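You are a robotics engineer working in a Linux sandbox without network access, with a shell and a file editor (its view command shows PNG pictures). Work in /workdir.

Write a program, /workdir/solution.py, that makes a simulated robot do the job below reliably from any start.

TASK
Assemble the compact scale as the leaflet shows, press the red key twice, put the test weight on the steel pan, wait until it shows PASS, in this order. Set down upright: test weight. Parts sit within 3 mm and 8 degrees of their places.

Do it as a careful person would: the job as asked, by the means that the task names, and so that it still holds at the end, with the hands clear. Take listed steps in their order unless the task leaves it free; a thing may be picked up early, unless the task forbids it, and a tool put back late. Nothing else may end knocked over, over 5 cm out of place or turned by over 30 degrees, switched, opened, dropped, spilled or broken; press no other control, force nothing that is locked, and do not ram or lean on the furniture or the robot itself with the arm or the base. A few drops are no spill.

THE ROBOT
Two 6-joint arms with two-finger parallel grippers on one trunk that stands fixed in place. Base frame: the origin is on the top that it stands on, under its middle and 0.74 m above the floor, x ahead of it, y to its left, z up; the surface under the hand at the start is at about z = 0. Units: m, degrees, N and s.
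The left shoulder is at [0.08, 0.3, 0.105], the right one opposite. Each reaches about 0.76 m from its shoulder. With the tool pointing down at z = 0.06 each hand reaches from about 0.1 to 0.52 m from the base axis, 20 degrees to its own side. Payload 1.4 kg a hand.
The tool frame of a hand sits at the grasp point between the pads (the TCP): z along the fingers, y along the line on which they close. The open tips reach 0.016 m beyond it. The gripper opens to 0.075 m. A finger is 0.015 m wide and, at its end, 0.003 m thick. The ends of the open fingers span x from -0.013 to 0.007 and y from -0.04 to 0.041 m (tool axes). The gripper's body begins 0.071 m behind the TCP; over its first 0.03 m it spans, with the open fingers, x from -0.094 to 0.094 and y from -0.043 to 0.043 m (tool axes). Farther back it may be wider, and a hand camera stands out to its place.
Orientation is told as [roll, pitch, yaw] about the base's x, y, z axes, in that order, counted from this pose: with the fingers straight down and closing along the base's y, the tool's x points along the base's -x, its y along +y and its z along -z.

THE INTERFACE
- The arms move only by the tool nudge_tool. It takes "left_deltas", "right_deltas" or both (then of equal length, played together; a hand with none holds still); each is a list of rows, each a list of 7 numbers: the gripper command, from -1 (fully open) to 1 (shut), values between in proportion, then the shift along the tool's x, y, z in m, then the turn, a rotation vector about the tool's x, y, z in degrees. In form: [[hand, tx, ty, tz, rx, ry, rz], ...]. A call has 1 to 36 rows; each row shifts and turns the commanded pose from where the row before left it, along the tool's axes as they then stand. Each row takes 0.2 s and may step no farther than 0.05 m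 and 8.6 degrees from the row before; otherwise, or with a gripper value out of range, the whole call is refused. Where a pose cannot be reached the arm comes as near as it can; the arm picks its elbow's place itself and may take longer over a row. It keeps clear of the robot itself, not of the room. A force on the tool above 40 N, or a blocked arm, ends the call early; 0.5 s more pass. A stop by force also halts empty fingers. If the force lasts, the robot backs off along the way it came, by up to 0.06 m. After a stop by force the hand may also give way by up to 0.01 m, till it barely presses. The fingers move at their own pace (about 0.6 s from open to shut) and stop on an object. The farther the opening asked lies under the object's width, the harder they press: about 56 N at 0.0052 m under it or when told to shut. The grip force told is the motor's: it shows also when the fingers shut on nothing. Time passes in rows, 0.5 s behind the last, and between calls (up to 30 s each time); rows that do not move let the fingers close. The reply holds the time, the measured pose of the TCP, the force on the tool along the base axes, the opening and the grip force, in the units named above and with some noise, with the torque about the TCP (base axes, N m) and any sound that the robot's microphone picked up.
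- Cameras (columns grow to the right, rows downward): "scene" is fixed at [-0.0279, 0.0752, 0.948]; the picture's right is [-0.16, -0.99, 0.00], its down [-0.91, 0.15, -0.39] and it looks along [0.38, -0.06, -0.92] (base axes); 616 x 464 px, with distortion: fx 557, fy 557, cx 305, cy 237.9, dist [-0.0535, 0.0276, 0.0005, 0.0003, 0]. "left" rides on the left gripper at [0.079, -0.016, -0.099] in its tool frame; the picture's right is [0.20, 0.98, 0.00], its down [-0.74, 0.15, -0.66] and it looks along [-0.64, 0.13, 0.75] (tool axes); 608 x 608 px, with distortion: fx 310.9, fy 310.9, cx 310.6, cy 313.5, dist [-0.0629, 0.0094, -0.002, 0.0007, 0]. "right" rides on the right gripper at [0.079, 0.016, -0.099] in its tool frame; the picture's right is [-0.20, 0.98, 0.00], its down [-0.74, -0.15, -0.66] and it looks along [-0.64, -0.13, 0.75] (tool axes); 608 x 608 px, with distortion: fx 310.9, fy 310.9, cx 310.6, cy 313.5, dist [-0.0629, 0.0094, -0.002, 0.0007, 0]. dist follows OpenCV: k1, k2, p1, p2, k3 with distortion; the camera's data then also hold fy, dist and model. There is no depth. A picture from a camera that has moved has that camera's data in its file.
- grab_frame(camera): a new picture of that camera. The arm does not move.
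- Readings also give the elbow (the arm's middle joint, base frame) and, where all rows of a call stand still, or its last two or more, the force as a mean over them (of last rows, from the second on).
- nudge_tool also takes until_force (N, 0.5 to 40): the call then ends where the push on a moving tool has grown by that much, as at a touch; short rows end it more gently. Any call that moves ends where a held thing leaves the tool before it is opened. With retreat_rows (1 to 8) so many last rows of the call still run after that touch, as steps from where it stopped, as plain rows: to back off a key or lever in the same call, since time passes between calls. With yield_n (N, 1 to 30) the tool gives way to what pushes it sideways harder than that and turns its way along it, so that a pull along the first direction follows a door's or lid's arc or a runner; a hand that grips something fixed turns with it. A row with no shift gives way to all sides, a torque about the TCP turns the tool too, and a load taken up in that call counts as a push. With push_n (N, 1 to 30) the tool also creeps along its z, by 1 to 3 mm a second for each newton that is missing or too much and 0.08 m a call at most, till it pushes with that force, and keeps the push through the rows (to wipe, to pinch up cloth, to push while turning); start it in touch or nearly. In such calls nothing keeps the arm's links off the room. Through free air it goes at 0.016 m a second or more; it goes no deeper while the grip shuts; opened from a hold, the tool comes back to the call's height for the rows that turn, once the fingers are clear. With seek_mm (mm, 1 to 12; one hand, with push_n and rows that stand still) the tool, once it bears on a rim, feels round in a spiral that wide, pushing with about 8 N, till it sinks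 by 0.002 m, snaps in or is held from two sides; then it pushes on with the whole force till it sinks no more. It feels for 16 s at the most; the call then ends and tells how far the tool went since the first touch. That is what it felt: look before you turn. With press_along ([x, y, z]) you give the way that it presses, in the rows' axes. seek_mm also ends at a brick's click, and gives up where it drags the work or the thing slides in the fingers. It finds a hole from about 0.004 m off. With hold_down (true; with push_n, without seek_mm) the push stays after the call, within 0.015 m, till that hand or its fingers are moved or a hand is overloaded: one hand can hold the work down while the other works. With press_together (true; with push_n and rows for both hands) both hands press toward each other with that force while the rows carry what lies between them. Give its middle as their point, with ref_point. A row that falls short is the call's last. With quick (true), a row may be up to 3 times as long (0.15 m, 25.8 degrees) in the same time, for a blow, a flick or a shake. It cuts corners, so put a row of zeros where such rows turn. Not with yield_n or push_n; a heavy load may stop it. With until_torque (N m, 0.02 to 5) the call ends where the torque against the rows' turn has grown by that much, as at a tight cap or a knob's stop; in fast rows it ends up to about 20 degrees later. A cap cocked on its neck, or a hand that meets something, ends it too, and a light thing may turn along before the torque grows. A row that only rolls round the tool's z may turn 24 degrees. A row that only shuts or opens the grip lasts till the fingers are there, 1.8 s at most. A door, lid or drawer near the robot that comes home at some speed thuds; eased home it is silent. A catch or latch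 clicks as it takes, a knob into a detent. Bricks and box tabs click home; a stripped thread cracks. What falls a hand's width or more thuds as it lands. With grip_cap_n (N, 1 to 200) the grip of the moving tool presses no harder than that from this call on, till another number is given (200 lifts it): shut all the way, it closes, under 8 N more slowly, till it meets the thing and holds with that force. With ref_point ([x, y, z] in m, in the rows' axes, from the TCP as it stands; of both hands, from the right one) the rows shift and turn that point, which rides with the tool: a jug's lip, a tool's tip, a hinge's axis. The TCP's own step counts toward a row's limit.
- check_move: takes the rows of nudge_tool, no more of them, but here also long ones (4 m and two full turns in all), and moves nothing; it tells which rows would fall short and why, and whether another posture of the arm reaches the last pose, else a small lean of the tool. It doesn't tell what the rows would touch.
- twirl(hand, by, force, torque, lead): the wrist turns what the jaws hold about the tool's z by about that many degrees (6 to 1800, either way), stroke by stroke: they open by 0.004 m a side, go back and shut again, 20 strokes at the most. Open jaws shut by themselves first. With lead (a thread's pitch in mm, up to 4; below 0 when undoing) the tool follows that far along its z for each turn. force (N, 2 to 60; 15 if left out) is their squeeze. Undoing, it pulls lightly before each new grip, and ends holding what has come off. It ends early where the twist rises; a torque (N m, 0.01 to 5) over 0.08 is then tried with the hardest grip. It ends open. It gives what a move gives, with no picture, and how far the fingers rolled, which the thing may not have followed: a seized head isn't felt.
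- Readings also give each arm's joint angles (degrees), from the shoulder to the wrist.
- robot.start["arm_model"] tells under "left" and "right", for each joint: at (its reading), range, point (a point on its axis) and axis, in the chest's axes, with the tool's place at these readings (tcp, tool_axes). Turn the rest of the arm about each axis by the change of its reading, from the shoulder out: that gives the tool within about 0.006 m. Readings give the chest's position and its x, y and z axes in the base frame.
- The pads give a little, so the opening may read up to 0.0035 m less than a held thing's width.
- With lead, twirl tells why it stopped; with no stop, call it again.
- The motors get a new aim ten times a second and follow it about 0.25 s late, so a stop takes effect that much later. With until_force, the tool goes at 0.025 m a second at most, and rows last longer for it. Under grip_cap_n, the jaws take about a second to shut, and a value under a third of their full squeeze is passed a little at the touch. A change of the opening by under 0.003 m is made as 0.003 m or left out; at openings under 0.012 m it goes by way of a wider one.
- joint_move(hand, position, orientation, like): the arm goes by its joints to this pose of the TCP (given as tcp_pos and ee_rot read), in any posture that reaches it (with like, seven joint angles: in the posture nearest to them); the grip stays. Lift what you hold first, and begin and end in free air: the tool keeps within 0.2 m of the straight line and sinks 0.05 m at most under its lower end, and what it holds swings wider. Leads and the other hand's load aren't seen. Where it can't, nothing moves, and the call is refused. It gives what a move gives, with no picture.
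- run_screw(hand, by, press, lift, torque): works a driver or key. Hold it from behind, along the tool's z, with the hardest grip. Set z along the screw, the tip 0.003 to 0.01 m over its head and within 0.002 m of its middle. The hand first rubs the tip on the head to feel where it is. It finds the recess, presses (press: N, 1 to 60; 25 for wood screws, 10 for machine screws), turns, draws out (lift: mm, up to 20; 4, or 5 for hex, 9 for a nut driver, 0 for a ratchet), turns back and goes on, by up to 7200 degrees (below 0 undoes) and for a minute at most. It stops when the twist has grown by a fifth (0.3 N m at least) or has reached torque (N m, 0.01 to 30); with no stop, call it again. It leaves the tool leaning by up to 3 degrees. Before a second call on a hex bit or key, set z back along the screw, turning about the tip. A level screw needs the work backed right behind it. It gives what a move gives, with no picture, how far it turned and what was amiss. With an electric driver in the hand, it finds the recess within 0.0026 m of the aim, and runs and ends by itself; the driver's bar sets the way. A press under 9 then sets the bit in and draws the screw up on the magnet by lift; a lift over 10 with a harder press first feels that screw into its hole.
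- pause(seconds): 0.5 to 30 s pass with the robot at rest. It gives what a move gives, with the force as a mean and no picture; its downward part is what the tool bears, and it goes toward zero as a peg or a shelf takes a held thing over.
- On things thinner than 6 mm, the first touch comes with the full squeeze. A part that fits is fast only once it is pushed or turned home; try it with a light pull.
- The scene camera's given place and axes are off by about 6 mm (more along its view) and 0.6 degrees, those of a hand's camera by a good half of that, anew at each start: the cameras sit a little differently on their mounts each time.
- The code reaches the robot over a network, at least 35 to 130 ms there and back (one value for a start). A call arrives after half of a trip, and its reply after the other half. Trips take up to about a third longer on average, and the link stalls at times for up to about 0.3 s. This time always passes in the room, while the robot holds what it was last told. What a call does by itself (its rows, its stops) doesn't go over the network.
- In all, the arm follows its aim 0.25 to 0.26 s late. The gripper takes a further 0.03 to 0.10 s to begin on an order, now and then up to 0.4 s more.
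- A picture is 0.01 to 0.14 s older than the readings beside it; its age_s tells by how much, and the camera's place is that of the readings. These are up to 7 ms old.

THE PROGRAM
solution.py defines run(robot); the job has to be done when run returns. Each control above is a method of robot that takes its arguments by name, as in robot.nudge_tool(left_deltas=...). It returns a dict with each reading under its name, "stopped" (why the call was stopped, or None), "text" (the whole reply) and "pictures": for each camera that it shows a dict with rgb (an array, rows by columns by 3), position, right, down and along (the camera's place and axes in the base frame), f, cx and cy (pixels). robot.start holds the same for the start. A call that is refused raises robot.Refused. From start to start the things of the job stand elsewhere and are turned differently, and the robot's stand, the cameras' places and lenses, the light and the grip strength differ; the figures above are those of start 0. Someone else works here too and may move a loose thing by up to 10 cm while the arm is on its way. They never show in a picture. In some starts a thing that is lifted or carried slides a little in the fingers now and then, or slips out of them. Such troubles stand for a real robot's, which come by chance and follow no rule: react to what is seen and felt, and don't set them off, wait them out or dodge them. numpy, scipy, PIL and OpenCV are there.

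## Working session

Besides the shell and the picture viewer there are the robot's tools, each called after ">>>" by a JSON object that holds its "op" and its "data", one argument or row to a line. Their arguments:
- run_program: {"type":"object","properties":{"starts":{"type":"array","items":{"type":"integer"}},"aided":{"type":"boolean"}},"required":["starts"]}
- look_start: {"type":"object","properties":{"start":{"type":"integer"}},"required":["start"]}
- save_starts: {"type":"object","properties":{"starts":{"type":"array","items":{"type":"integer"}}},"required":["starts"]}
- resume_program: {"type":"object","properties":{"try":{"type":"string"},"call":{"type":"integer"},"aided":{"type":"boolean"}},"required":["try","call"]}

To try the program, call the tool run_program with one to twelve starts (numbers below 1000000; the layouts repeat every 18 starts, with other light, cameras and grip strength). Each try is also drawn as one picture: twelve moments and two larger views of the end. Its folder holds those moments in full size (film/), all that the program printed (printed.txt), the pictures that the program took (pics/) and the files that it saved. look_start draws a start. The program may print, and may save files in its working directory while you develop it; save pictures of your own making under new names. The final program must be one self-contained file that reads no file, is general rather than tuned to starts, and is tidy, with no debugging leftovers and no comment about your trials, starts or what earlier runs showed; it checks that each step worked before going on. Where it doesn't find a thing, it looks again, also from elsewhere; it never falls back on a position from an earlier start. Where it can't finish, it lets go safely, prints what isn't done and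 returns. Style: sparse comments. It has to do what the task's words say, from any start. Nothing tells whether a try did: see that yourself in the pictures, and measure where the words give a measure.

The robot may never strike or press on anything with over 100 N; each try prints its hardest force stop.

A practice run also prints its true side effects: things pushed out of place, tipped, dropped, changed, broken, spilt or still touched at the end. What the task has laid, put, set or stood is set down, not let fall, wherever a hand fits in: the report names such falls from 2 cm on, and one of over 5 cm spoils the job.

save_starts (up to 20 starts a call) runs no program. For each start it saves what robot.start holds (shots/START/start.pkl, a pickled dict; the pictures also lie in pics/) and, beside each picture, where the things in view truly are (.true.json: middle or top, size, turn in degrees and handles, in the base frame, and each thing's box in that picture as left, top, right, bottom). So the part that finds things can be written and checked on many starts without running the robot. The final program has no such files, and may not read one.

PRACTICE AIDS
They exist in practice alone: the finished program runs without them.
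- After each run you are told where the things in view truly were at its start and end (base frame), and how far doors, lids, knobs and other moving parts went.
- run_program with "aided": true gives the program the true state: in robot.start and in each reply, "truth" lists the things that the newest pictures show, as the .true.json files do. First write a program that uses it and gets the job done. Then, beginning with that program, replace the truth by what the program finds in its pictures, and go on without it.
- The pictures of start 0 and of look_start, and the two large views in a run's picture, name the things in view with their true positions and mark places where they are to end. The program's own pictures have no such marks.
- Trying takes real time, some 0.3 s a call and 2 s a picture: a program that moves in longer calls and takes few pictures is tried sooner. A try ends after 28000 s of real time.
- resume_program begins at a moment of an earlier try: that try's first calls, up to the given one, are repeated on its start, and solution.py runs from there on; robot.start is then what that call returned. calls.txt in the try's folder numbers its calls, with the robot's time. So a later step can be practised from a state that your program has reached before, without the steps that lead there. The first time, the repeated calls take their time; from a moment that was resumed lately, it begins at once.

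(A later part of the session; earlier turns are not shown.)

```bash
cd /workdir && wc -l src/*.py && cat src/p9_job.py
```

```text
  111 src/p1_geom.py
   67 src/p2_kin.py
  214 src/p3_vision.py
  185 src/p4_models.py
  207 src/p5_arm.py
  100 src/p6_terrain.py
  212 src/p7_find.py
   76 src/p8_plan.py
  551 src/p9_job.py
 1723 total

# ---------------------------------------------------------------- the job

class Astray(Failed):
    """A part is not where it was thought to be."""


class Part:
    """A part and its pose. While it is held, grasp is the tool's pose in its frame, and taken is that at the pick."""

    def __init__(self, kind, M):
        self.kind, self.pose = kind, M
        self.arm, self.grasp, self.taken, self.origin, self.width = None, None, None, None, 0.0

    @property
    def solids(self):
        return [move(self.pose, corners) for corners in self.kind.solids]

    @property
    def middle(self):
        return move(self.pose, self.kind.middle)

    def bulk(self):
        """Points all over the hand and the part in it."""
        return np.vstack([skin(self.width, self.arm.side), move(inv(self.grasp), self.kind.points)])

    def in_hand(self, view, slides, lower=0.0):
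        """Fits the part as it was taken, or so much lower; it may have slid along the given tool directions."""
        doubt, about = spread([0.7, 1.5, 0.7], [0.4, 0.5, 0.4]), adjoint(self.taken @ shift(PAD))
        slides = np.array(slides) * [1, 0, 1] * 1.2 * MM
        doubt[3:, 3:] += slides.T @ slides
        return fit(self.kind.shape, [view], shift(-lower * Z) @ self.arm.tool @ inv(self.taken), about @ doubt @ about.T)


def miss(kind, M, goal):
    """How far a part at M is from the goal: the shift of its middle and its turn, in world axes."""
    twin = min(kind.twins, key=lambda twin: norm(rotvec((M @ twin)[:3, :3] @ goal[:3, :3].T)))
    R = aligning(goal[:3, 2], M[:3, 2]) if kind.round else (M @ twin)[:3, :3] @ goal[:3, :3].T
    return move(M, kind.middle) - move(goal, kind.middle), rotvec(R)


def sits(M, seat):
    off, turned = miss(seat.kind, M, seat.pose)
    return norm(off) < seat.tolerance and norm(turned) < 6 * DEG


def centred(grasp, planned):
    """The grasp that results when the fingers close on a part and square it up."""
    return planned @ exp(log(inv(planned) @ grasp) * [0, 1, 0, 1, 0, 1])


def clearance(tool, points, terrain):
    """The lift from the given pose after which the points are clear of everything near them."""
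    return shift(Z * (max(0, -terrain.gaps(tool[None], points)[0, 2]) + 4 * MM))


class Job:
    SPOTS = np.array([(-0.15, 0.06), (-0.12, 0.25), (0.04, 0.28), (0.04, 0.14), (-0.05, 0.17)])
    UNSEEN = solid(rectangle(-30, 0, 230, 420), 0, 72)
    NUDGES = np.array([(0, 0, 0), (0, 0, 0), (0, -1.2, 0), (0, 1.2, 0), (1.2, 0, 0), (-1.2, 0, 0)]) * MM
    ORDER = (BATTERY, GUARD, SEAL, SUPPORT, COVER, PAN, LEVEL, WEIGHT)

    def __init__(self, robot):
        self.robot = robot
        scale = find_scale(View(robot.start["pictures"]["scene"]))
        if scale.score < 0.5:
            raise Failed("the scale is not to be seen")
        base = inv(pose(rot(Z * rotvec(scale.pose[:3, :3])[2]), scale.pose[:3, 3] * [1, 1, 0]))
        self.arms = [Arm(robot, side, base) for side in SIDES]
        self.stand = [move(base, corners) for corners in STAND]
        self.clutter = [BODY, *FITTINGS, *PEGS, *self.stand]
        self.todo = [seat.kind for seat in ASSEMBLY + [WEIGHING]]
        self.loose, self.fitted, self.unseen, self.handled = [], [], [self.UNSEEN], {}

    def solids(self, but=None):
        return [corners for part in self.loose + self.fitted if part is not but for corners in part.solids]

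    def terrain(self, but=None):
        return Terrain([PLANK, *LEAFLET, *self.clutter, *self.solids(but), *self.unseen])

    def isolate(self, views, part):
        """Sets of views to judge a part by: with all else covered and, on or next to the scale, as they are."""
        covered = [view.without(self.clutter + self.solids(part), 1) for view in views]
        near = (np.abs(move(part.pose, part.kind.crust)[:, :2]) < BODY[:, :2].max(0) + 4 * MM).all(1).any()
        return [covered, views] if near else [covered]

    # ------------------------------------------------------------ getting about

    def travel(self, arm, goals, terrain, points=None):
        """Takes the hand to the first of the goals to which there is a free way."""
        self.make_room(arm)
        for goal in goals:
            way = route(arm, goal, terrain, skin(arm.opening, arm.side) if points is None else points)
            if way is not None:
                arm.parked = False
                return arm.run(way + way[-1:])
        return False

    def make_room(self, arm):
        for other in self.arms:
            if other is not arm:
                self.park(other)

    def park(self, arm):
        if not arm.parked:
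            arm.fix, arm.opening = np.eye(4), arm.OPEN
            way = route(arm, arm.place(arm.rest), self.terrain(), skin(arm.opening, arm.side))
            arm.run(way or [q for q in (raised(arm, arm.tool, 0.06), arm.rest) if q is not None])
            arm.parked = True

    def look(self, arm):
        arm.fix = np.eye(4)
        view = arm.look()
        view.known = arm.register(view, self.solids())
        keep(view, self)  #dbg
        return view

    def observe(self, arm, point, distance, earlier=(), slant=25):
        """A view of the point from a new direction, in a list that is empty if there is none."""
        arm.fix, arm.opening, terrain = np.eye(4), arm.OPEN, self.terrain()
        if self.travel(arm, vantages(arm, np.asarray(point), distance, terrain, earlier, slant), terrain):
            return [self.look(arm)]
        return []

    def close_ups(self, arm, part, slant):
        views = []
        for _ in range(2):
            views += self.observe(arm, part.middle, 0.165 + max(0, part.kind.middle[2] - 0.01) * 1.5, views, slant)
        return views

    # ------------------------------------------------------------ finding

    def calibrate(self, arm):
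        views = []
        for x, distance in [(0, 0.26), (-0.02, 0.21), (0.02, 0.2), (-0.03, 0.19), (0, 0.19)] * 2:
            views += self.observe(arm, [x, 0, DECK], distance, views, 20)
            note("cal", arm.side, views[-1].known, views[-1].score)  #dbg
            if len(arm.sightings) >= 5:
                return views
        raise Failed("the %s camera does not find the scale" % arm.side)

    def survey(self):
        """Finds all loose parts anew. One that has been handled may have fallen anywhere."""
        before, self.loose, views, missing = self.loose, [], [], list(self.todo)
        self.unseen = [self.UNSEEN] + [solid(circle(80) + part.middle[:2] / MM, 0, 60 + kind.size[2] / MM)
                                       for kind, part in self.handled.items()]
        for attempt in range(3):
            for arm, sign in zip(self.arms, (1, -1)):
                if not arm.sightings:
                    views += self.calibrate(arm)
                for x, y in self.SPOTS + attempt * np.array([-0.03, 0.03]):
                    views += self.observe(arm, [x, sign * y, BOARD], 0.25, views * attempt, 10 + 10 * attempt)
            for view in views:
                if not view.known:
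                    view.pose = view.arm.predict(view.joints)[0]
            for kind in sorted(missing, key=lambda kind: (kind in self.handled, self.ORDER.index(kind))):
                clear = [view.without(self.clutter + self.solids(), 1) for view in views]
                found = detect(kind, clear, [part.pose for part in before if part.kind is kind])
                if kind in self.handled:
                    note("flat", kind.name, found and found.score, found and versus(self, Part(kind, found.pose)))  #dbg
                    found = self.search(kind, found, [self.handled[kind].middle, -0.06 * X, 0.06 * X][attempt])
                note("found", kind.name, found and found.score, found and versus(self, Part(kind, found.pose)))  #dbg
                if found:
                    self.loose.append(Part(kind, found.pose))
                    missing.remove(kind)
            if not missing:
                self.unseen = []
                return
        raise Failed("the %s cannot be found" % missing[0].name)

    def search(self, kind, found, point):
        """Tries to better a doubtful find by close looks for a part that has fallen onto or against something."""
        points = [point] + [middle for middle in [move(found.pose, kind.middle)] if norm(middle - point) > 0.08] if found else [point]
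        for x, y, _ in points:
            if found and found.score > 0.9:
                break
            views, centre = [], np.array([x, y, DECK])
            for slant in (8, 32, 32, 32):
                views += self.observe(self.arms[int(y < 0)], centre, 0.21 + kind.size[2], views, slant)
            note("search", centre / MM, len(views))  #dbg
            fallen = views and detect_fallen(kind, views, Terrain([PLANK, *self.clutter, *self.solids()]), centre)
            found = max(filter(None, [found, fallen]), key=merit, default=None)
        return found

    def inspect(self, arm, part):
        """Measures a part from near by, and checks that its neighbours have not been moved."""
        views = self.close_ups(arm, part, 28)
        for other in self.loose:
            if norm(other.middle - part.middle) < 0.16 and views:
                sets = [clearest(some, other.kind, other.pose, 2) for some in self.isolate(views, other)]
                fits = [(polish if other is part else measure)(other.kind, some, other.pose) for some in sets if some]
                if fits:
                    found = max(fits, key=merit)
                    note("inspect", other.kind.name, found.score, found.count, miss(other.kind, found.pose, other.pose)[0] / MM, versus(self, Part(other.kind, found.pose)))  #dbg
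                    if found.score < other.kind.least - 0.1:
                        raise Astray("the %s is not where it was" % other.kind.name)
                    if other is part:
                        part.pose = found.pose

    def feel(self, part):
        arm = part.arm
        part.pose = arm.tool @ inv(part.grasp)
        if arm.emptied or arm.width < part.width - 7 * MM:
            part.arm = None
            self.withdraw(arm)
            raise Astray("the %s has slipped from the hand" % part.kind.name)

    def regard(self, part):
        """Looks how a held part sits in the hand, and where that is; tells whether it can be made out."""
        self.feel(part)
        arm = part.arm
        kind = part.kind  #dbg
        view, uprights = self.look(arm), [arm.tool[2, :3], (part.origin @ part.taken)[2, :3]]
        found = part.in_hand(view, uprights)
        if found.score < 0.5:
            slid = part.in_hand(view, uprights, 5 * MM)
            note("  SLID" if slid.score > found.score + 0.15 else "  wide", found.score, slid.score)  #dbg
            found = slid if slid.score > found.score + 0.15 else found
        note("held", view.known, view.score, found.score, found.count, log(shift(-PAD) @ inv(part.taken) @ inv(found.pose) @ arm.tool @ shift(PAD)) / UNITS, arm.width / MM, versus(self, Part(kind, found.pose)))  #dbg
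        seen = found.score > 0.3
        part.grasp = inv(found.pose) @ arm.tool if seen else part.grasp
        part.pose = arm.tool @ inv(part.grasp)
        mark(view, part)  #dbg
        return seen

    def watch(self, arm, word, looks):
        """Waits for the display to show the word; gives all that was read."""
        views, read = [], []
        for attempt in range(looks):
            if attempt % 3 == 0:
                views += self.observe(arm, DISPLAY, 0.15, views, 15)
            else:
                self.robot.pause(seconds=0.5 + 0.2 * attempt)
                views.append(self.look(arm))
            read += [read_display(view) for view in views[-1:]]
            note("display", word, read[-1:])  #dbg
            if word in read:
                break
        return read

    # ------------------------------------------------------------ handling

    def approach(self, step, barred):
        """Takes the open hand over a part; gives the lift that is left to go down, or bars a pose of the move."""
        arm, terrain = step.arm, self.terrain()
        self.make_room(arm)
        arm.opening = min(step.width + step.spare, arm.OPEN)
        rise = clearance(step.tool, skin(arm.opening, arm.side), terrain)
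        if not arm.allows([arm.joints(step.place)]):
            barred.add((arm, step.place.tobytes()))
        elif arm.allows([arm.joints(step.tool)]) and self.travel(arm, [shift(12 * MM * Z) @ rise @ step.tool], terrain):
            return rise
        else:
            barred.add((arm, step.tool.tobytes()))
        return None

    def pick(self, part, step, rise):
        """Takes the part under the hand and lifts it."""
        arm, kind, planned = step.arm, part.kind, inv(part.pose) @ step.tool
        for _ in range(3):
            arm.descend(rise @ part.pose @ planned, 3 * MM, 4 * MM)
            view, about = self.look(arm), adjoint(inv(part.pose) @ shift(part.middle))
            doubt = about @ spread([1, 1, 2], [2, 2, 0.5]) @ about.T
            found = max((fit(kind.shape, views, part.pose, doubt) for views in self.isolate([view], part)), key=merit)
            off = (arm.tool - rise @ found.pose @ planned)[:3, 3]
            note("hover", view.known, found.score, found.count, miss(kind, found.pose, part.pose)[0] / MM, off / MM)  #dbg
            if found.score < kind.least - 0.15:
                raise Astray("the %s is not under the hand" % kind.name)
            part.pose = found.pose
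            if norm(off[:2]) < 3 * MM:
                break
        arm.descend(part.pose @ planned, 1.8 * MM, 1.3 * MM)
        part.arm, part.width, part.origin, self.handled[kind], arm.emptied = arm, step.width, part.pose, part, False
        note("down", log(inv(part.pose @ planned) @ arm.tool) / UNITS)  #dbg
        arm.grip(max(0, step.width - kind.squeeze), grip_cap_n=kind.force)
        if kind is SEAL and arm.width > step.width - MM:
            arm.grip(arm.width - 3.5 * MM)
        note("shut", arm.width / MM, step.width / MM, arm.reply[arm.side + "_grasp_force"])  #dbg
        if not -6 * MM < arm.width - step.width < 3 * MM:
            self.release(part, step.spare)
            raise Astray("the fingers missed the %s" % kind.name)
        view = self.look(arm)
        part.taken = centred(inv(part.pose) @ arm.tool, planned)
        found = part.in_hand(view, [np.cross(arm.tool[2, :3], Y)])
        part.grasp = part.taken = inv(found.pose) @ arm.tool if found.score > 0.3 else part.taken
        arm.load, arm.unsure = kind.weight, 10.0
        arm.glide(shift(Z * (0.025 + arm.load * 1.5 * MM)) @ arm.tool, pace=0.3)
        self.regard(part)

    def withdraw(self, arm):
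        arm.load, arm.unsure = 0.0, 10.0
        way = [raised(arm, arm.tool, height) for height in (0.008, 0.02, 0.04)]
        arm.run([q for q in way if q is not None] or [arm.aim], 0.4)

    def release(self, part, spare):
        arm, part.arm = part.arm, None
        arm.grip(part.width + spare, grip_cap_n=200)
        self.withdraw(arm)

    def carry(self, part, goal):
        """Brings the held part over the goal; gives the lift that is left to go down, or None."""
        arm, terrain = part.arm, self.terrain(part)
        rise = clearance(goal @ part.grasp, part.bulk(), terrain)
        high = shift(10 * MM * Z) @ rise @ goal @ part.grasp
        if np.isfinite(strain(arm, np.array([high, goal @ part.grasp]))).all():
            near = norm((arm.tool - high)[:2, 3]) < 8 * MM and norm(log(inv(high) @ arm.tool)[:3]) < 6 * DEG
            if near or self.travel(arm, [high], terrain, part.bulk()):
                return rise
        self.feel(part)
        return None

    def set_aside(self, part, first=()):
        """Sets the held part down on a free spot."""
        arm, kind, terrain = part.arm, part.kind, self.terrain(part)

        def others():
            goals = [goal for goal, _ in stages(kind, part.pose, terrain)] + [part.origin]
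            for lift in (0, 4 * MM, 9 * MM):
                options = [grasp_costs(arm, kind, shift(lift * Z) @ goal, terrain, part.grasp[None], np.array([part.width]), REACHING)
                           for goal in goals]
                for cost, tools in sorted(options, key=lambda option: option[0].min())[:8]:
                    if np.isfinite(cost).any():
                        yield tools[cost.argmin(), 0] @ inv(part.grasp)

        for goal in itertools.chain(first, others()):
            rise = self.carry(part, goal)
            if rise is not None:
                self.regard(part)
                arm.descend(rise @ goal @ part.grasp, 3 * MM, 4 * MM)
                arm.glide(goal @ part.grasp, free=False)
                arm.push(1.5 + arm.load)
                upright = pose(aligning(goal[:3, 2], Z) @ goal[:3, :3], goal[:3, 3]) if goal[2, 2] > 0.7 else goal
                part.pose = shift(Z * (floor(goal[:3, 3]) - move(upright, kind.corners)[:, 2].min())) @ upright
                note("aside", goal[:3, 3] / MM)  #dbg
                return self.release(part, REACHING)
        raise Failed("there is no place to set the %s down" % kind.name)

    def aim(self, part, goal):
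        """Lines the held part up just above the goal; gives the lift that is left to go down, or None."""
        for attempt in range(4):
            rise = self.carry(part, goal)
            if rise is None:
                return None
            part.arm.descend(rise @ goal @ part.grasp, 1.5 * MM, 3 * MM)
            seen = self.regard(part)
            off, turned = miss(part.kind, part.pose, rise @ goal)
            note("off", off / MM, turned / DEG)  #dbg
            if seen and norm(off[:2]) < 1.5 * MM and off[2] > -3.5 * MM and norm(turned) < 2 * DEG:
                return rise
        return None

    def lower(self, part, goal, rise, seat):
        """Lowers the held part into its seat and pushes it home; tells whether it got there."""
        arm, start = part.arm, part.arm.tool

        def within(height):
            seen = self.regard(part)
            off, turned = miss(part.kind, part.pose, goal)
            note("within", height / MM, off / MM, turned / DEG, arm.reply[arm.side + "_ft_force"], arm.heard)  #dbg
            return seen and off[2] < height and norm(off[:2]) < 2.7 * MM and norm(turned) < 5 * DEG

        arm.heard, entry = "", min(rise[2, 3], (start - goal @ part.grasp)[2, 3]) - 3 * MM
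        arm.glide(shift(entry * Z) @ goal @ part.grasp, goal @ part.grasp, free=False)
        if within(6.5 * MM) or "snap" in arm.heard:
            for force in seat.pushes:
                if "snap" in arm.heard or not arm.push(force):
                    break
                note("push", force, *[a / u for a, u in zip(miss(part.kind, arm.tool @ inv(part.grasp), goal), (MM, DEG))], arm.reply[arm.side + "_ft_force"], arm.heard)  #dbg
            if seat.pushes:
                arm.push(0.5)
            else:
                arm.glide(shift(-1.5 * MM * Z) @ goal @ part.grasp, free=False)
            if "snap" in arm.heard or within(1.2 * MM if seat.snaps else 4 * MM):
                return True
        arm.glide(shift(5 * MM * Z) @ start)
        return False

    def insert(self, part, goal, seat):
        """Puts the held part into its seat, if that can be done with the present grasp."""
        bias = np.zeros(3)
        for nudge in self.NUDGES:
            aimed = shift(bias if bias.any() else nudge) @ goal
            rise = self.aim(part, aimed)
            if rise is None:
                return False
            if self.lower(part, aimed, rise, seat):
                return True
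            # A part that has landed on a rim is highest on that side.
            high = np.cross(Z, miss(part.kind, part.pose, aimed)[1])
            bias = (aimed - goal)[:3, 3] - 1.2 * MM * unit(high) if norm(high) > 3.5 * DEG else np.zeros(3)
        return False

    def seated(self, arm, part, seat):
        """Checks by sound or by sight that a part that was let go sits in its seat."""
        kind, part.pose = part.kind, seat.pose
        if seat.snaps and "snap" in arm.heard:
            return True
        views = self.close_ups(arm, part, 30)
        there = fit(kind.shape, views, seat.pose, spread(1.5, 0.8), (4, 3, 2, 2))
        found = there if there.score > SURE else polish(kind, views, seat.pose)
        note("SEATED", kind.name, there.score, *[a / u for a, u in zip(miss(kind, there.pose, seat.pose), (MM, DEG))], found.score, miss(kind, found.pose, seat.pose)[0] / MM, versus(self, Part(kind, there.pose)))  #dbg
        found = there if there.score > max(0.4, found.score - 0.15) else found
        if found.score < 0.4:
            raise Astray("the %s is not in its place" % kind.name)
        part.pose = found.pose
        return sits(part.pose, seat)

    def fetch(self, seat):
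        """Picks up a part for the seat; gives it, the move that was chosen and the part's goal."""
        def moves(part):
            return plan(self.arms, part.kind, part.pose, seat.pose, self.terrain(part))

        options = [(step, part) for part in self.loose if part.kind is seat.kind for step in itertools.islice(moves(part), 1)]
        for first, part in sorted(options, key=lambda option: option[0].cost):
            self.inspect(first.arm, part)
            barred = set()
            for step in moves(part):
                if len(barred) < 150 and barred.isdisjoint((step.arm, M.tobytes()) for M in (step.tool, step.place)):
                    note("PLAN", part.kind.name, step.arm.side, step.cost, step.staged, step.width / MM, step.spare / MM, step.place[:3, 3] / MM, step.tool[:3, 2])  #dbg
                    goal, rise = step.place @ inv(step.tool) @ part.pose, self.approach(step, barred)
                    if rise is not None:
                        self.pick(part, step, rise)
                        return part, step, goal
        raise Astray("there is no way to take the %s" % seat.kind.name)

    def bring(self, seat):
        """Makes one move towards filling the seat; gives the part if it then sits there."""
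        part, step, goal = self.fetch(seat)
        if step.staged or not self.insert(part, goal, seat):
            self.set_aside(part, [goal] * step.staged)
            return None
        self.release(part, LEAVING)
        return part if self.seated(step.arm, part, seat) else None

    def settled(self, seat):
        """A loose part that has been found sitting in a seat without a snap."""
        return next((part for part in self.loose if part.kind is seat.kind and not seat.snaps and sits(part.pose, seat)), None)

    def undo(self, kind):
        """Counts a fitted part as loose again."""
        part = self.handled[kind] = next(part for part in self.fitted if part.kind is kind)
        self.fitted.remove(part)
        self.loose.append(part)
        self.todo.append(kind)
        return part

    def mend(self, seat):
        """Puts back a part that a falling one may have knocked out of its seat."""
        part = self.undo(seat.kind)
        try:
            self.seated(min(self.arms, key=lambda arm: arm.parked), part, seat)
        except Astray:
            self.survey()
        self.install(seat)

    # ------------------------------------------------------------ the steps

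    def install(self, seat):
        for _ in range(10):
            try:
                part = self.settled(seat) or self.bring(seat)
            except Astray as trouble:
                print("Looking again: %s." % trouble)
                note("ASTRAY", trouble)  #dbg
                self.survey()
                if seat is WEIGHING and WEIGHT in self.handled and not self.settled(seat):
                    self.mend(ASSEMBLY[-1])
                continue
            if part:
                note("DONE", part.kind.name)  #dbg
                part.pose = seat.pose
                self.loose.remove(part)
                self.fitted.append(part)
                self.todo.remove(part.kind)
                self.handled.pop(part.kind, None)
                return
        raise Failed("the %s does not go into its place" % seat.kind.name)

    def press(self, word):
        """Presses the red key once, after which the display shows the word."""
        for force in (4, 7, 11):
            terrain = self.terrain()
            options = []
            for arm in self.arms:
                costs, tools = grasp_costs(arm, TOUCH, shift(KEY), terrain, TOUCH.grasps, TOUCH.widths, 0)
                options += zip((costs + TOUCH.costs).ravel(), itertools.repeat(arm), tools.reshape(-1, 4, 4))
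            for cost, arm, tool in sorted(options, key=lambda option: option[0])[:60]:
                self.make_room(arm)
                arm.opening = 0.0
                if np.isfinite(cost) and self.travel(arm, [shift(20 * MM * Z) @ tool], terrain):
                    break
            else:
                raise Failed("there is no way to the red key")
            self.look(arm)
            arm.heard = ""
            arm.descend(tool, 2 * MM, 2 * MM)
            arm.push(force, 6 * MM + (arm.tool - tool)[2, 3], pace=0.05)
            note("pressing", force, (arm.tool - tool)[:3, 3] / MM, arm.reply[arm.side + "_ft_force"], arm.heard)  #dbg
            arm.glide(shift(20 * MM * Z) @ tool, pace=0.5)
            if word in self.watch(arm, word, 4) or "click" in arm.heard:
                return
        raise Failed("the red key does not respond")

    def wait_for_pass(self, repeats=2):
        read = []
        for arm in sorted(self.arms, key=lambda arm: arm.parked):
            read += self.watch(arm, "PASS", 8)
            if "PASS" in read:
                return
        if not repeats or read.count("SOOO") + read.count("CAL") < 4:
            raise Failed("the display does not show PASS")
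        print("The scale has not taken the test weight; calibrating again.")
        self.undo(WEIGHT)
        self.set_aside(self.fetch(WEIGHING)[0])
        read = self.watch(self.arms[0], "SOOO", 4)
        for word in [] if "SOOO" in read else ["SOOO"] if "CAL" in read else ["CAL", "SOOO"]:
            self.press(word)
        self.install(WEIGHING)
        self.wait_for_pass(repeats - 1)

    def clear_away(self):
        """Sets down whatever is still held, and takes both hands back."""
        for part in self.loose:
            if part.arm:
                self.set_aside(part)
        for arm in self.arms:
            self.park(arm)


def run(robot):
    steps = [("find the parts", Job.survey)]
    steps += [("fit the " + seat.kind.name, partial(Job.install, seat=seat)) for seat in ASSEMBLY]
    steps += [("press the red key", partial(Job.press, word="CAL")),
              ("press the red key again", partial(Job.press, word="SOOO")),
              ("put the test weight on the pan", partial(Job.install, seat=WEIGHING)),
              ("wait for PASS", Job.wait_for_pass)]
    job = None
    try:
        job = Job(robot)
        _STATE["job"] = job  #dbg
        while steps:
            steps[0][1](job)
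            del steps[0]
        print("The scale is assembled and shows PASS.")
    except (Failed, robot.Refused) as trouble:
        print("Stopped: %s. Not done: %s." % (trouble, "; ".join(name for name, _ in steps)))
    try:
        if job:
            job.clear_away()
    except (Failed, robot.Refused) as trouble:
        print("The hands are not clear: %s." % trouble)
```

```bash
cd /workdir && cat src/p4_models.py src/p5_arm.py
```

```text
# ---------------------------------------------------------------- the things of the job
# The world frame has the base's axes and lies on the table under the middle of the scale.

def chamfered(x, y, a, b, low, high, edge):
    return np.vstack([solid(rectangle(x, y, a, b), low, high - edge), solid(rectangle(x, y, a - edge, b - edge), high)])


BOARD, DECK = 9 * MM, 30 * MM
SCALE = Shape([], [
    (solid(rectangle(0, 0, 97.65, 51.66, 2.6), 30), LIGHT),
    *[(solid(rectangle(x, 5.64, 4.96, 9.19), 30), BLUE) for x in (56.5, 79.5)],
    *[(solid(rectangle(x, -8.4, 4.96, 4.85), 30), -BLUE) for x in (56.5, 79.5)],
    (solid(rectangle(-73.5, 16, 15.4, 28.9, 1.5), 30, 30.6), -LIGHT),
    (solid(rectangle(-73.5, 16, 12.04, 26.05), 30.6), LIGHT + YELLOW),
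    (solid(rectangle(-63, -34, 7.46, 12.03, 3), 30.5, 33.5), RED),
    (solid(rectangle(-86, -34, 7.46, 12.03, 3), 30.5, 33.5), -LIGHT),
    *[(chamfered(x, y, 3, 3, 30, 35.3, 1), -LIGHT) for x in (-39, 31) for y in (-23.5, 23.5)],
    *[(solid(rectangle(68, y, 21, 1.57), 30, 42.6), -LIGHT) for y in (-27.19, 27.19)]])

SITE = Shape([], SCALE.marks + [(solid(rectangle(0, 0, 135.25, 260.3), 9), GREEN)])
KEY, DISPLAY = np.array([[-63, -34, 33.5], [-73.5, 16, 30.6]]) * MM
PEGS = [solid(rectangle(x, y, 2, 2), 9, 18) for x in (-93, -75, -49, -31) for y in (110, 145)]
PEGS += [solid(rectangle(-65, -125, 4.5, 4.5), 9, 23), solid(rectangle(0, 0, 111, 34), 9, 17),
         solid(rectangle(0, 0, 61, 65), 9, 17)]
PLANK = solid(rectangle(0, 0, 135, 260), 0, 9)
BODY = solid(rectangle(0, 0, 103, 57, 8), 9, 30)
FITTINGS = [corners for corners, _ in SCALE.marks[7:]]
FITTINGS += [solid(circle(10) + [-4, 0], 30, 39), solid(rectangle(-4, 0, 4.5, 4.5), 30, 50)]
FITTINGS += [solid(rectangle(x, y, 1.6, 2.2), 30, 38) for x in (47.6, 65.4, 70.6, 88.4) for y in (-18, 18)]
LEAFLET = [solid(rectangle(300 + z / 5, 0, 148 - z / 5, 290), 0, z + 12) for z in range(0, 265, 12)]
# The robot's own post and feet, in its base frame.
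STAND = [solid(circle(60), 0, 25), solid(circle(50), 0, 600), *[solid(rectangle(60, y, 40, 102), 0, 20) for y in (-300, 300)],
         *[solid(circle(58) + [66, y], 0, 150) for y in (-300, 300)]]


def lattice(corners, step, hollow):
    """Points all through the bounds of a solid, or only on their top and sides."""
    spans = [np.linspace(a, b, int((b - a) / step) + 2) for a, b in zip(corners.min(0), corners.max(0))]
    points = np.stack(np.meshgrid(*spans), -1)
    kept = np.ones(points.shape[:3], bool)
    kept[1:-1, 1:-1, :-1] = not hollow
    points[..., :2] *= np.minimum(1, norm(corners[:, :2]).max() / (norm(points[..., :2]) + 1e-9))[..., None]
    return points[kept]


class Kind:
    """A sort of part. Its frame has z along its axis, and starts at its foot (a battery's middle)."""

    def __init__(self, name, shape, holds, turns, force=40, squeeze=1.0, body=None, rests=("standing",), least=0.55, weight=0.0):
        self.name, self.shape, self.rests, self.least = name, shape, rests, least
        self.force, self.squeeze, self.weight = force, squeeze, weight
        self.solids = body or [corners for corners, _ in shape.solids]
        self.corners = np.vstack(self.solids)
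        self.middle = (self.corners.max(0) + self.corners.min(0)) / 2
        self.size, self.round = np.ptp(self.corners, axis=0), turns > 2
        self.points = lattice(self.corners, 8 * MM, False)
        self.crust = np.vstack([lattice(corners, 5 * MM, True) for corners in self.solids])
        self.twins = np.array([turn(Z * angle) for angle in np.arange(turns) * 2 * np.pi / turns])
        self.grasps, self.widths, self.costs = (np.array(a) for a in zip(*holds))


def holds(across, width, point, pitches, cost=0.0, upward=Z, leeway=45):
    """Grasps that close along `across` with the ends of the pads round the point (mm).

    A forward pitch brings the camera over the part, from where it judges the part's place best.
    """
    upright = np.c_[np.cross(across, -upward), across, -upward]
    return [(pose(upright @ rot(Y * pitch * DEG), np.array(point) * MM) @ shift(-PAD), width * MM,
             cost + ((pitch - 16) / leeway) ** 2) for pitch in pitches]


def endwise(length, middle):
    return [hold for across in (Z, -Z) for hold in holds(across, length, (0, 0, middle), [0], ROUGH, upward=Y)]


def hoop(inner, outer, height, count=12):
    arcs = circle(1, 3 * count)
    arcs = [np.roll(arcs, -3 * k, 0)[:4] for k in range(count)]
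    return [solid(np.vstack([outer * arc, inner * arc[::3]]), 0, height) for arc in arcs]


def painted(colour, solids):
    return Shape([(corners, colour) for corners in solids])


PAD = np.array([0.5, 0, 12.5]) * MM
PITCHES, STEEP, ASKEW = range(-32, 33, 8), (-64, -56, -48, 48, 56, 64), (-106, -90, -76, 76, 90, 106)
# A grasp of this cost only serves to get a part out of an awkward place.
ROUGH, WIDE = 6.0, range(-64, 65, 16)
BATTERY = Kind(
    "battery",
    Shape([(lathe((6.9, -24.15), (6.9, 9.8)), BLUE), (lathe((6.9, 9.8), (6.9, 23.2)), -BLUE)],
          [(lathe((6.9, -24.15)), -BLUE), (lathe((6.9, 23.2)), BLUE)], layered=True, sleeve=True),
    [hold for across in (X, -X) for hold in holds(across, 14, (0, -0.5, 0), PITCHES, upward=Y, leeway=22)]
    + endwise(50, 0),
    turns=48, body=[lathe((7, -25), (7, 25))], rests=("lying",))
COVER = Kind(
    "battery cover", painted(DARK, [solid(rectangle(0, 0, 31.2, 24.3, 1), 0, 18.3)]),
    holds(Y, 49, (0, 0, 9), (*PITCHES, *STEEP)) + holds(X, 63, (0, 0, 9), (*PITCHES, *STEEP), 1.0), turns=2)
LEVEL = Kind(
    "bubble level", Shape([(lathe((7.2, 0), (7.6, 0.6), (7.6, 14), (7.1, 14.6)), YELLOW)], [(lathe((6.6, 14.8)), LIME)]),
    holds(Y, 16, (0, 0, 11), PITCHES) + holds(Y, 16, (0, 0, 8), STEEP + ASKEW)
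    + endwise(15, 7.5),
    turns=24, body=[lathe((8, 0), (8, 15))], rests=("standing", "lying"))
SEAL = Kind(
    "dust seal", painted(RED, hoop(11, 15, 8.6)), holds(Y, 30, (0, 0, 5.5), range(-64, 65, 8)), turns=24,
    squeeze=2.6 * MM)
GUARD = Kind(
    "pan guard",
    painted(BLUE, [solid(wall, 0, 17.8) for s in (-1, 1)
                   for wall in (rectangle(s * 28.45, 0, 1.35, 41.4), rectangle(0, s * 40.05, 29.8, 1.35))]),
    [hold for y in (0, -10, 10) for hold in holds(X, 60, (0, y, 10), (*PITCHES, *STEEP), abs(y) / 20)]
    + [hold for y in (-40, 40) for hold in holds(Y, 2.7, (0, y, 10), WIDE, ROUGH)]
    + [hold for x in (-28.5, 28.5) for hold in holds(X, 2.7, (x, 0, 10), WIDE, ROUGH + 1)], turns=2, force=25)
SUPPORT = Kind(
    "pan support",
    painted(DARK, [solid(rectangle(0, 0, 7.9, 7.9), 0, 13.6), solid(rectangle(0, 0, 6.2, 30), 5.5, 12.7),
                   *[chamfered(0, y, 22.1, 3.9, 4.5, 13.7, 1.4) for y in (-29.7, 29.7)]]),
    holds(X, 16, (0, 0, 8), PITCHES[1:-1]) + holds(X, 16, (0, 0, 11), PITCHES[1:-1], 1.0)
    + holds(Y, 67, (0, 0, 10), (*PITCHES, *STEEP), 2.0)
    + [hold for y in (-30, 30) for hold in holds(X, 44, (0, y, 10), (*PITCHES, *STEEP), 3.0)], turns=2)
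PAN = Kind(
    "steel pan", painted(ANY, [solid(rectangle(0, 0, 24.4, 35.9, 0.5), 10)]),
    holds(X, 49, (0, 0, 8), (*PITCHES, *STEEP)) + holds(X, 49, (0, 0, 9.5), PITCHES, 1.0) + holds(Y, 72, (0, 0, 6), WIDE, ROUGH),
    turns=2, force=25, body=[solid(rectangle(0, 0, 24.5, 36), 0, 10)], least=0.65)
WEIGHT = Kind(
    "test weight",
    Shape([(lathe((18, 0), (18.8, 1), (18.8, 49)), ANY), (lathe((18.8, 49), (14.5, 52.5)), ANY),
           (lathe((13.5, 57), (16.4, 60), (16.4, 63.5), (13.3, 66)), ANY)], layered=True),
    holds(Y, 38, (0, 0, 33), PITCHES) + [(shift(G[:3, 2] * 5 * MM) @ G, width, cost) for G, width, cost in
                                         holds(Y, 38, (0, 0, 30), (-64, -58, -52, -46, 46, 52, 58, 64) + ASKEW)]
    + endwise(66, 33),
    turns=24, force=200, rests=("standing", "lying"), least=0.4, weight=4.9)
TOUCH = Kind("red key", painted(RED, [lathe((1, 0))]), holds(Y, 0, (0, 0, 8), PITCHES), turns=24)

# A seat has the pushes that take a part home; they end at the snap, if it has one.
Seat = namedtuple("Seat", "kind pose pushes snaps tolerance", defaults=[2.5 * MM])
CROSSWISE = rot(Z * np.pi / 2)
FIRM = (5, 8, 12, 16, 21, 27)
ASSEMBLY = [
    Seat(BATTERY, pose(rot(X * np.pi / 2), [0.0795, 0, 0.037]), FIRM, True),
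    Seat(BATTERY, pose(rot(X * np.pi / 2), [0.0565, 0, 0.037]), FIRM, True),
    Seat(COVER, pose(CROSSWISE, [0.068, 0, DECK]), FIRM, True),
    Seat(LEVEL, shift([-0.022, -0.042, 0.0245]), (4, 9), False),
    Seat(SEAL, shift([-0.004, 0, DECK]), (2,), False),
    Seat(GUARD, pose(CROSSWISE, [-0.004, 0, DECK]), (4,), False),
    Seat(SUPPORT, pose(CROSSWISE, [-0.004, 0, 0.0395]), FIRM, True),
    Seat(PAN, pose(CROSSWISE, [-0.004, 0, 0.0455]), (3,), False)]
WEIGHING = Seat(WEIGHT, shift([-0.004, 0, 0.0555]), (), False, 10 * MM)

# A finger's sections from its tip up: z, its back edge in x, its front edge, its thickness.
FINGER = np.array([[16, -3.5, 4.5, 2.3], [11, -7, 7, 3.2], [0, -15, 7, 5.3], [-12, -24, 7, 7.6],
                   [-36, -44, 7, 18], [-48, -65, 7, 24], [-58, -94, 7, 29], [-72, -94, 7, 35]])


def finger(width, heights):
    """Corners of one finger's sections at the given heights."""
    back, front, thick = (np.interp(-np.asarray(heights), -FINGER[:, 0], FINGER[:, k]) for k in (1, 2, 3))
    corners = [np.c_[x, y + width / 2 / MM, heights] for x in (back, front) for y in (0 * thick, thick)]
    return np.stack(corners, 1) * MM


def gripper(width):
    """Convex solids of a hand in its tool frame."""
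    sections = finger(width, FINGER[:, 0])
    pieces = [sections[a:b].reshape(-1, 3) for a, b in ((0, 4), (3, 5), (4, 8))]
    return pieces + [p * [1, -1, 1] for p in pieces] + [solid(rectangle(-43, 0, 51, 51), -70, -95)]


def skin(width, side):
    """Points all over a hand and its camera, in its tool frame."""
    heights = [16, 13, 10, 6, 2, -3, -8, -14, -21, -28, -36, -43, -50, -58]
    points = []
    for back, outer_back, front, outer_front in finger(width, heights):
        count = int((front - back)[0] / (3 * MM + (0.016 - back[2]) / 7)) + 2
        points += [np.linspace(back, front, count), np.linspace(outer_back, outer_front, count)]
    points = np.vstack(points)
    camera = 16 if side == "right" else -16
    rest = [solid(rectangle(x, 0, 0, y), -70, -92) for x in (-97, -43, 10) for y in (0, 25, 52, 36 + width / 2 / MM)]
    rest += [solid(circle(r, 8) + [x, y], *z) for r, x, y, z in (
        (33, -44, 0, (-120, -150)), (55, -44, 0, (-170, -200)), (0, 79, camera, (-92,)),
        (20, 81, camera, (-90,)), (32, 86, camera, (-102, -130)))]
    return np.unique(np.vstack([points, points * [1, -1, 1], *rest]), axis=0)


# ---------------------------------------------------------------- one arm

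class Arm:
    """Moves an arm in the world frame, and learns its errors from pictures of the scale."""

    STICTION = np.array([0.18, 0.32, 0.24, 0.27, 0.2, 0.2]) * DEG
    FINE = np.array([0.05, 0.05, 0.06, 0.1, 0.1, 0.25]) * DEG
    STIFFNESS = np.array([80.0, 80.0, 80.0, 10.0, 10.0, 10.0])
    SAG = np.array([0.0, 0.06, 0.08, 0.24, 0.8, 0.0]) * DEG
    BACKLASH = 0.125 * DEG
    OPEN = 75 * MM
    # Doubt about the joint offsets, the camera's mount and the arm's foot.
    DOUBT = np.r_[np.array([0.5, 1, 1, 3, 1.5, 3, 0.3, 0.3, 0.3]) * DEG, np.array([4, 4, 6]) * MM,
                  np.array([0.8, 0.8, 1.5]) * DEG, np.array([25, 20, 4]) * MM]

    def __init__(self, robot, side, base):
        self.robot, self.side = robot, side
        start = robot.start
        self.chain = Chain(start["arm_model"][side], np.array(start["chest position"]))
        self.foot = base @ shift(self.chain.points[0])
        self.errors = np.zeros(18)
        self.sightings = []
        self.fix = np.eye(4)
        self.slack, self.load, self.opening, self.parked = 0.0, 0.0, self.OPEN, True
        self.q, self.unsure, self.heard, self.emptied = None, 10.0, "", False
        self.read(start)
        self.aim, self.rest = self.q.copy(), self.q.copy()
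        self.mount = inv(self.chain.forward(self.q)) @ View(start["pictures"][side]).pose

    @property
    def base(self):
        return self.foot @ exp(self.errors[12:]) @ shift(-self.chain.points[0])

    @property
    def camera(self):
        return self.mount @ exp(self.errors[6:12])

    @property
    def tool(self):
        return self.fix @ self.place(self.q + self.play(self.q))

    def play(self, q):
        """What backlash and weight add to the readings q."""
        M, points, axes = self.chain.frames(q)
        lever = move(M, [-0.02, 0, -0.11]) - points + self.load / 4.9 * (M[:3, 3] - points)
        return self.SAG * (np.cross(lever, -9.81 * Z) * axes).sum(1) + np.eye(6)[0] * self.slack

    def place(self, q):
        return self.base @ self.chain.forward(q + self.errors[:6])

    def joints(self, M):
        """Joint readings that put the tool at the pose or poses M."""
        return self.chain.solve(inv(self.fix @ self.base) @ M) - self.errors[:6]

    def track(self, q):
        if self.q is not None:
            self.slack = np.clip(self.slack - (q - self.q)[0], -self.BACKLASH, self.BACKLASH)
        self.q = q

    def read(self, reply):
        self.reply = reply  #dbg
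        R = Rotation.from_euler("xyz", reply[self.side + "_ee_rot"], degrees=True).as_matrix() @ DOWN
        q = self.chain.solve(pose(R, reply[self.side + "_tcp_pos"]))
        self.track(q if np.isfinite(q).all() else np.delete(reply[self.side + "_joint angles"], 2) * DEG)
        self.width = reply[self.side + "_width"]

    def rows(self, way, pace):
        """Rows that lead from the present aim through the joint angles in way, in the steps that the robot resolves."""
        rows, q = [], self.aim
        M = self.chain.forward(q)
        for goal in np.clip(way, self.chain.low + 0.3 * DEG, self.chain.high - 0.3 * DEG):
            path = [self.chain.forward(between) for between in np.linspace(q, goal, 7)]
            d = np.array([log(inv(a) @ b) for a, b in zip(path, path[1:])]) * 6
            count = int(max(*norm(d[:, 3:]) / 0.032, *norm(d[:, :3]) / (6.5 * DEG), *np.abs(goal - q) / (6 * DEG)) / pace) + 1
            for between in np.linspace(q, goal, count + 1)[1:]:
                d = log(inv(M) @ self.chain.forward(between))
                turning, shifting = np.round(d[:3] / DEG, 1), np.round(d[3:], 4)
                M = M @ exp(np.r_[turning * DEG, shifting])
                rows.append([float(a) for a in (1 - 2 * self.opening / self.OPEN, *shifting, *turning)])
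            q = goal
        return rows

    def allows(self, way):
        """Whether the robot itself is out of the way."""
        rows = self.rows(way, 1.0)
        if len(rows) > 36:
            rows = self.rows(way, len(rows) / max(35 - len(way), 1))
        return "fall short" not in self.robot.check_move(**{self.side + "_deltas": rows[:36]})["text"]

    def run(self, way, pace=1.0, free=True, **options):
        """Goes through the joint angles in way; tells whether nothing ended the move early."""
        rows = self.rows(way, pace)
        for first in range(0, len(rows), 36):
            reply = self.robot.nudge_tool(**{self.side + "_deltas": rows[first:first + 36]}, **options)
            self.heard += str(reply.get("heard", ""))
            if reply["stopped"] or any("out of reach" in key for key in reply):
                self.read(reply)
                self.aim, self.unsure = self.q.copy(), 10.0
                self.emptied |= "left the tool" in str(reply["stopped"])
                return False
        self.unsure += 0.3 + np.abs(way[-1] - self.q).max() / (5 * DEG)
        expected = self.q
        for goal in way:
            self.track(expected)
            expected = np.clip(expected, goal - self.STICTION, goal + self.STICTION)
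        self.read(reply)
        # In free air the readings show where the command has really got to.
        trust = free * self.unsure / (self.unsure + 1)
        self.aim = np.clip(way[-1], self.chain.low, self.chain.high) + trust * (self.q - expected)
        self.unsure *= 1 - trust
        return True

    def grip(self, opening, **options):
        self.opening = min(opening, self.OPEN)
        self.run([self.aim], free=False, **options)

    def target(self, M):
        q = self.joints(M)
        if not np.isfinite(q).all():
            raise Failed("the %s arm cannot reach" % self.side)
        return q - self.play(q)

    def glide(self, *stops, pace=0.2, free=True):
        """Goes straight from stop to stop. Joints that have to move are led by their friction, the others left slack."""
        way = []
        for start, end in zip((self.tool, *stops), stops):
            d = log(inv(start) @ end)
            way += [self.target(start @ exp(share * d)) for share in np.linspace(0, 1, int(norm(d[3:]) / 0.008) + 2)[1:]]
        change = way[-1] - self.q
        lead = np.where(np.abs(change) > self.FINE, np.sign(change) * self.STICTION, 0.3 * (self.aim - self.q))
        return self.run([q + lead for q in [self.q] + way + way[-1:]], pace, free)

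    def descend(self, M, sideways, upward):
        """Comes down to M, from above so that the joints' friction is known; tells whether it is within the limits."""
        for _ in range(4):
            off = (self.tool - M)[:3, 3]
            if off[2] < 1.5 * MM + norm(off[:2]):
                self.glide(shift(7 * MM * Z) @ M, pace=0.4)
            self.glide(M)
            off, turned = (self.tool - M)[:3, 3], log(self.tool @ inv(M))[:3]
            note("   align", off / MM, turned / DEG)  #dbg
            if norm(off[:2]) < sideways and abs(off[2]) < upward and norm(turned) < 1.5 * DEG:
                return True
        return False

    def push(self, force, depth=0.0, pace=0.3):
        """Presses down with the pads on what lies that far under them."""
        _, points, axes = self.chain.frames(self.q + self.errors[:6])
        torques = (np.cross(move(inv(self.base) @ self.tool, PAD) - points, -force * Z) * axes).sum(1)
        lead = np.clip(self.aim - self.q, -self.STICTION, self.STICTION) + torques / self.STIFFNESS
        return self.run([self.target(shift(-depth * Z) @ self.tool) + lead] * 2, pace, free=False)

    def look(self):
        view = View(self.robot.grab_frame(camera=self.side)["pictures"][self.side])
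        q = self.chain.solve(view.pose @ inv(self.mount))
        if np.isfinite(q).all():
            self.track(q)
        view.arm, view.joints, view.pose = self, self.q + self.play(self.q), self.tool @ self.camera
        return view.without([move(self.tool, corners) for corners in gripper(self.width)], 3)

    def predict(self, joints):
        """The camera's pose, its twist for each of the arm's errors, and the noise that remains."""
        tool, points, axes = self.chain.frames(joints + self.errors[:6])
        base = self.base
        camera = base @ tool @ self.camera
        J = np.c_[adjoint(base) @ np.vstack([axes.T, np.cross(points, axes).T]), adjoint(camera),
                  adjoint(base @ shift(self.chain.points[0]))]
        A = adjoint(base @ tool)
        return camera, J, A @ spread(0.07, 0.3) @ A.T

    def calibrate(self):
        """Fits the arm's errors to all sightings of the scale."""
        for _ in range(3):
            normal = np.diag(self.DOUBT ** -2.0)
            pull = -normal @ self.errors
            for joints, camera, doubt in self.sightings:
                predicted, J, noise = self.predict(joints)
                miss, weight = log(camera @ inv(predicted)), np.linalg.inv(doubt + noise)
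                if len(self.sightings) > 4:
                    weight /= 1 + miss @ weight @ miss / 40
                normal, pull = normal + J.T @ weight @ J, pull + J.T @ weight @ miss
            self.errors = self.errors + np.linalg.solve(normal, pull)
        self.doubt = np.linalg.inv(normal)

    def register(self, view, covering=()):
        """Finds the scale in a fresh view, and corrects the view and the arm by it."""
        if not self.sightings:
            self.calibrate()
        clear = view.without(covering)
        _, J, noise = self.predict(view.joints)
        doubt = 4 * (J @ self.doubt @ J.T + noise)
        found = fit(SITE, [clear], np.eye(4), doubt, (5, 4, 3, 2, 2))
        if found.score < 0.75 and len(self.sightings) < 5:
            guesses = np.random.default_rng(0).multivariate_normal(np.zeros(6), doubt / 3, 100)
            tries = [fit(SCALE, [clear], M, doubt + spread(1, 5), (12, 10, 8, 6, 6, 4, 4, 3, 2, 2))
                     for _, M in clear.scan(SCALE, map(exp, guesses), 45, 3.0)[:4]]
            found = max(tries + [found], key=lambda result: result.score)
        view.score = found.score
        if found.score < (0.75 if len(self.sightings) < 5 else 0.6) or found.count < 60:
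            return False
        view.pose = inv(found.pose) @ view.pose
        self.sightings.append((view.joints, view.pose, np.linalg.inv(found.information + np.linalg.inv(spread(3, 10)))))
        self.calibrate()
        self.fix = view.pose @ inv(self.predict(view.joints)[0])
        return True
```

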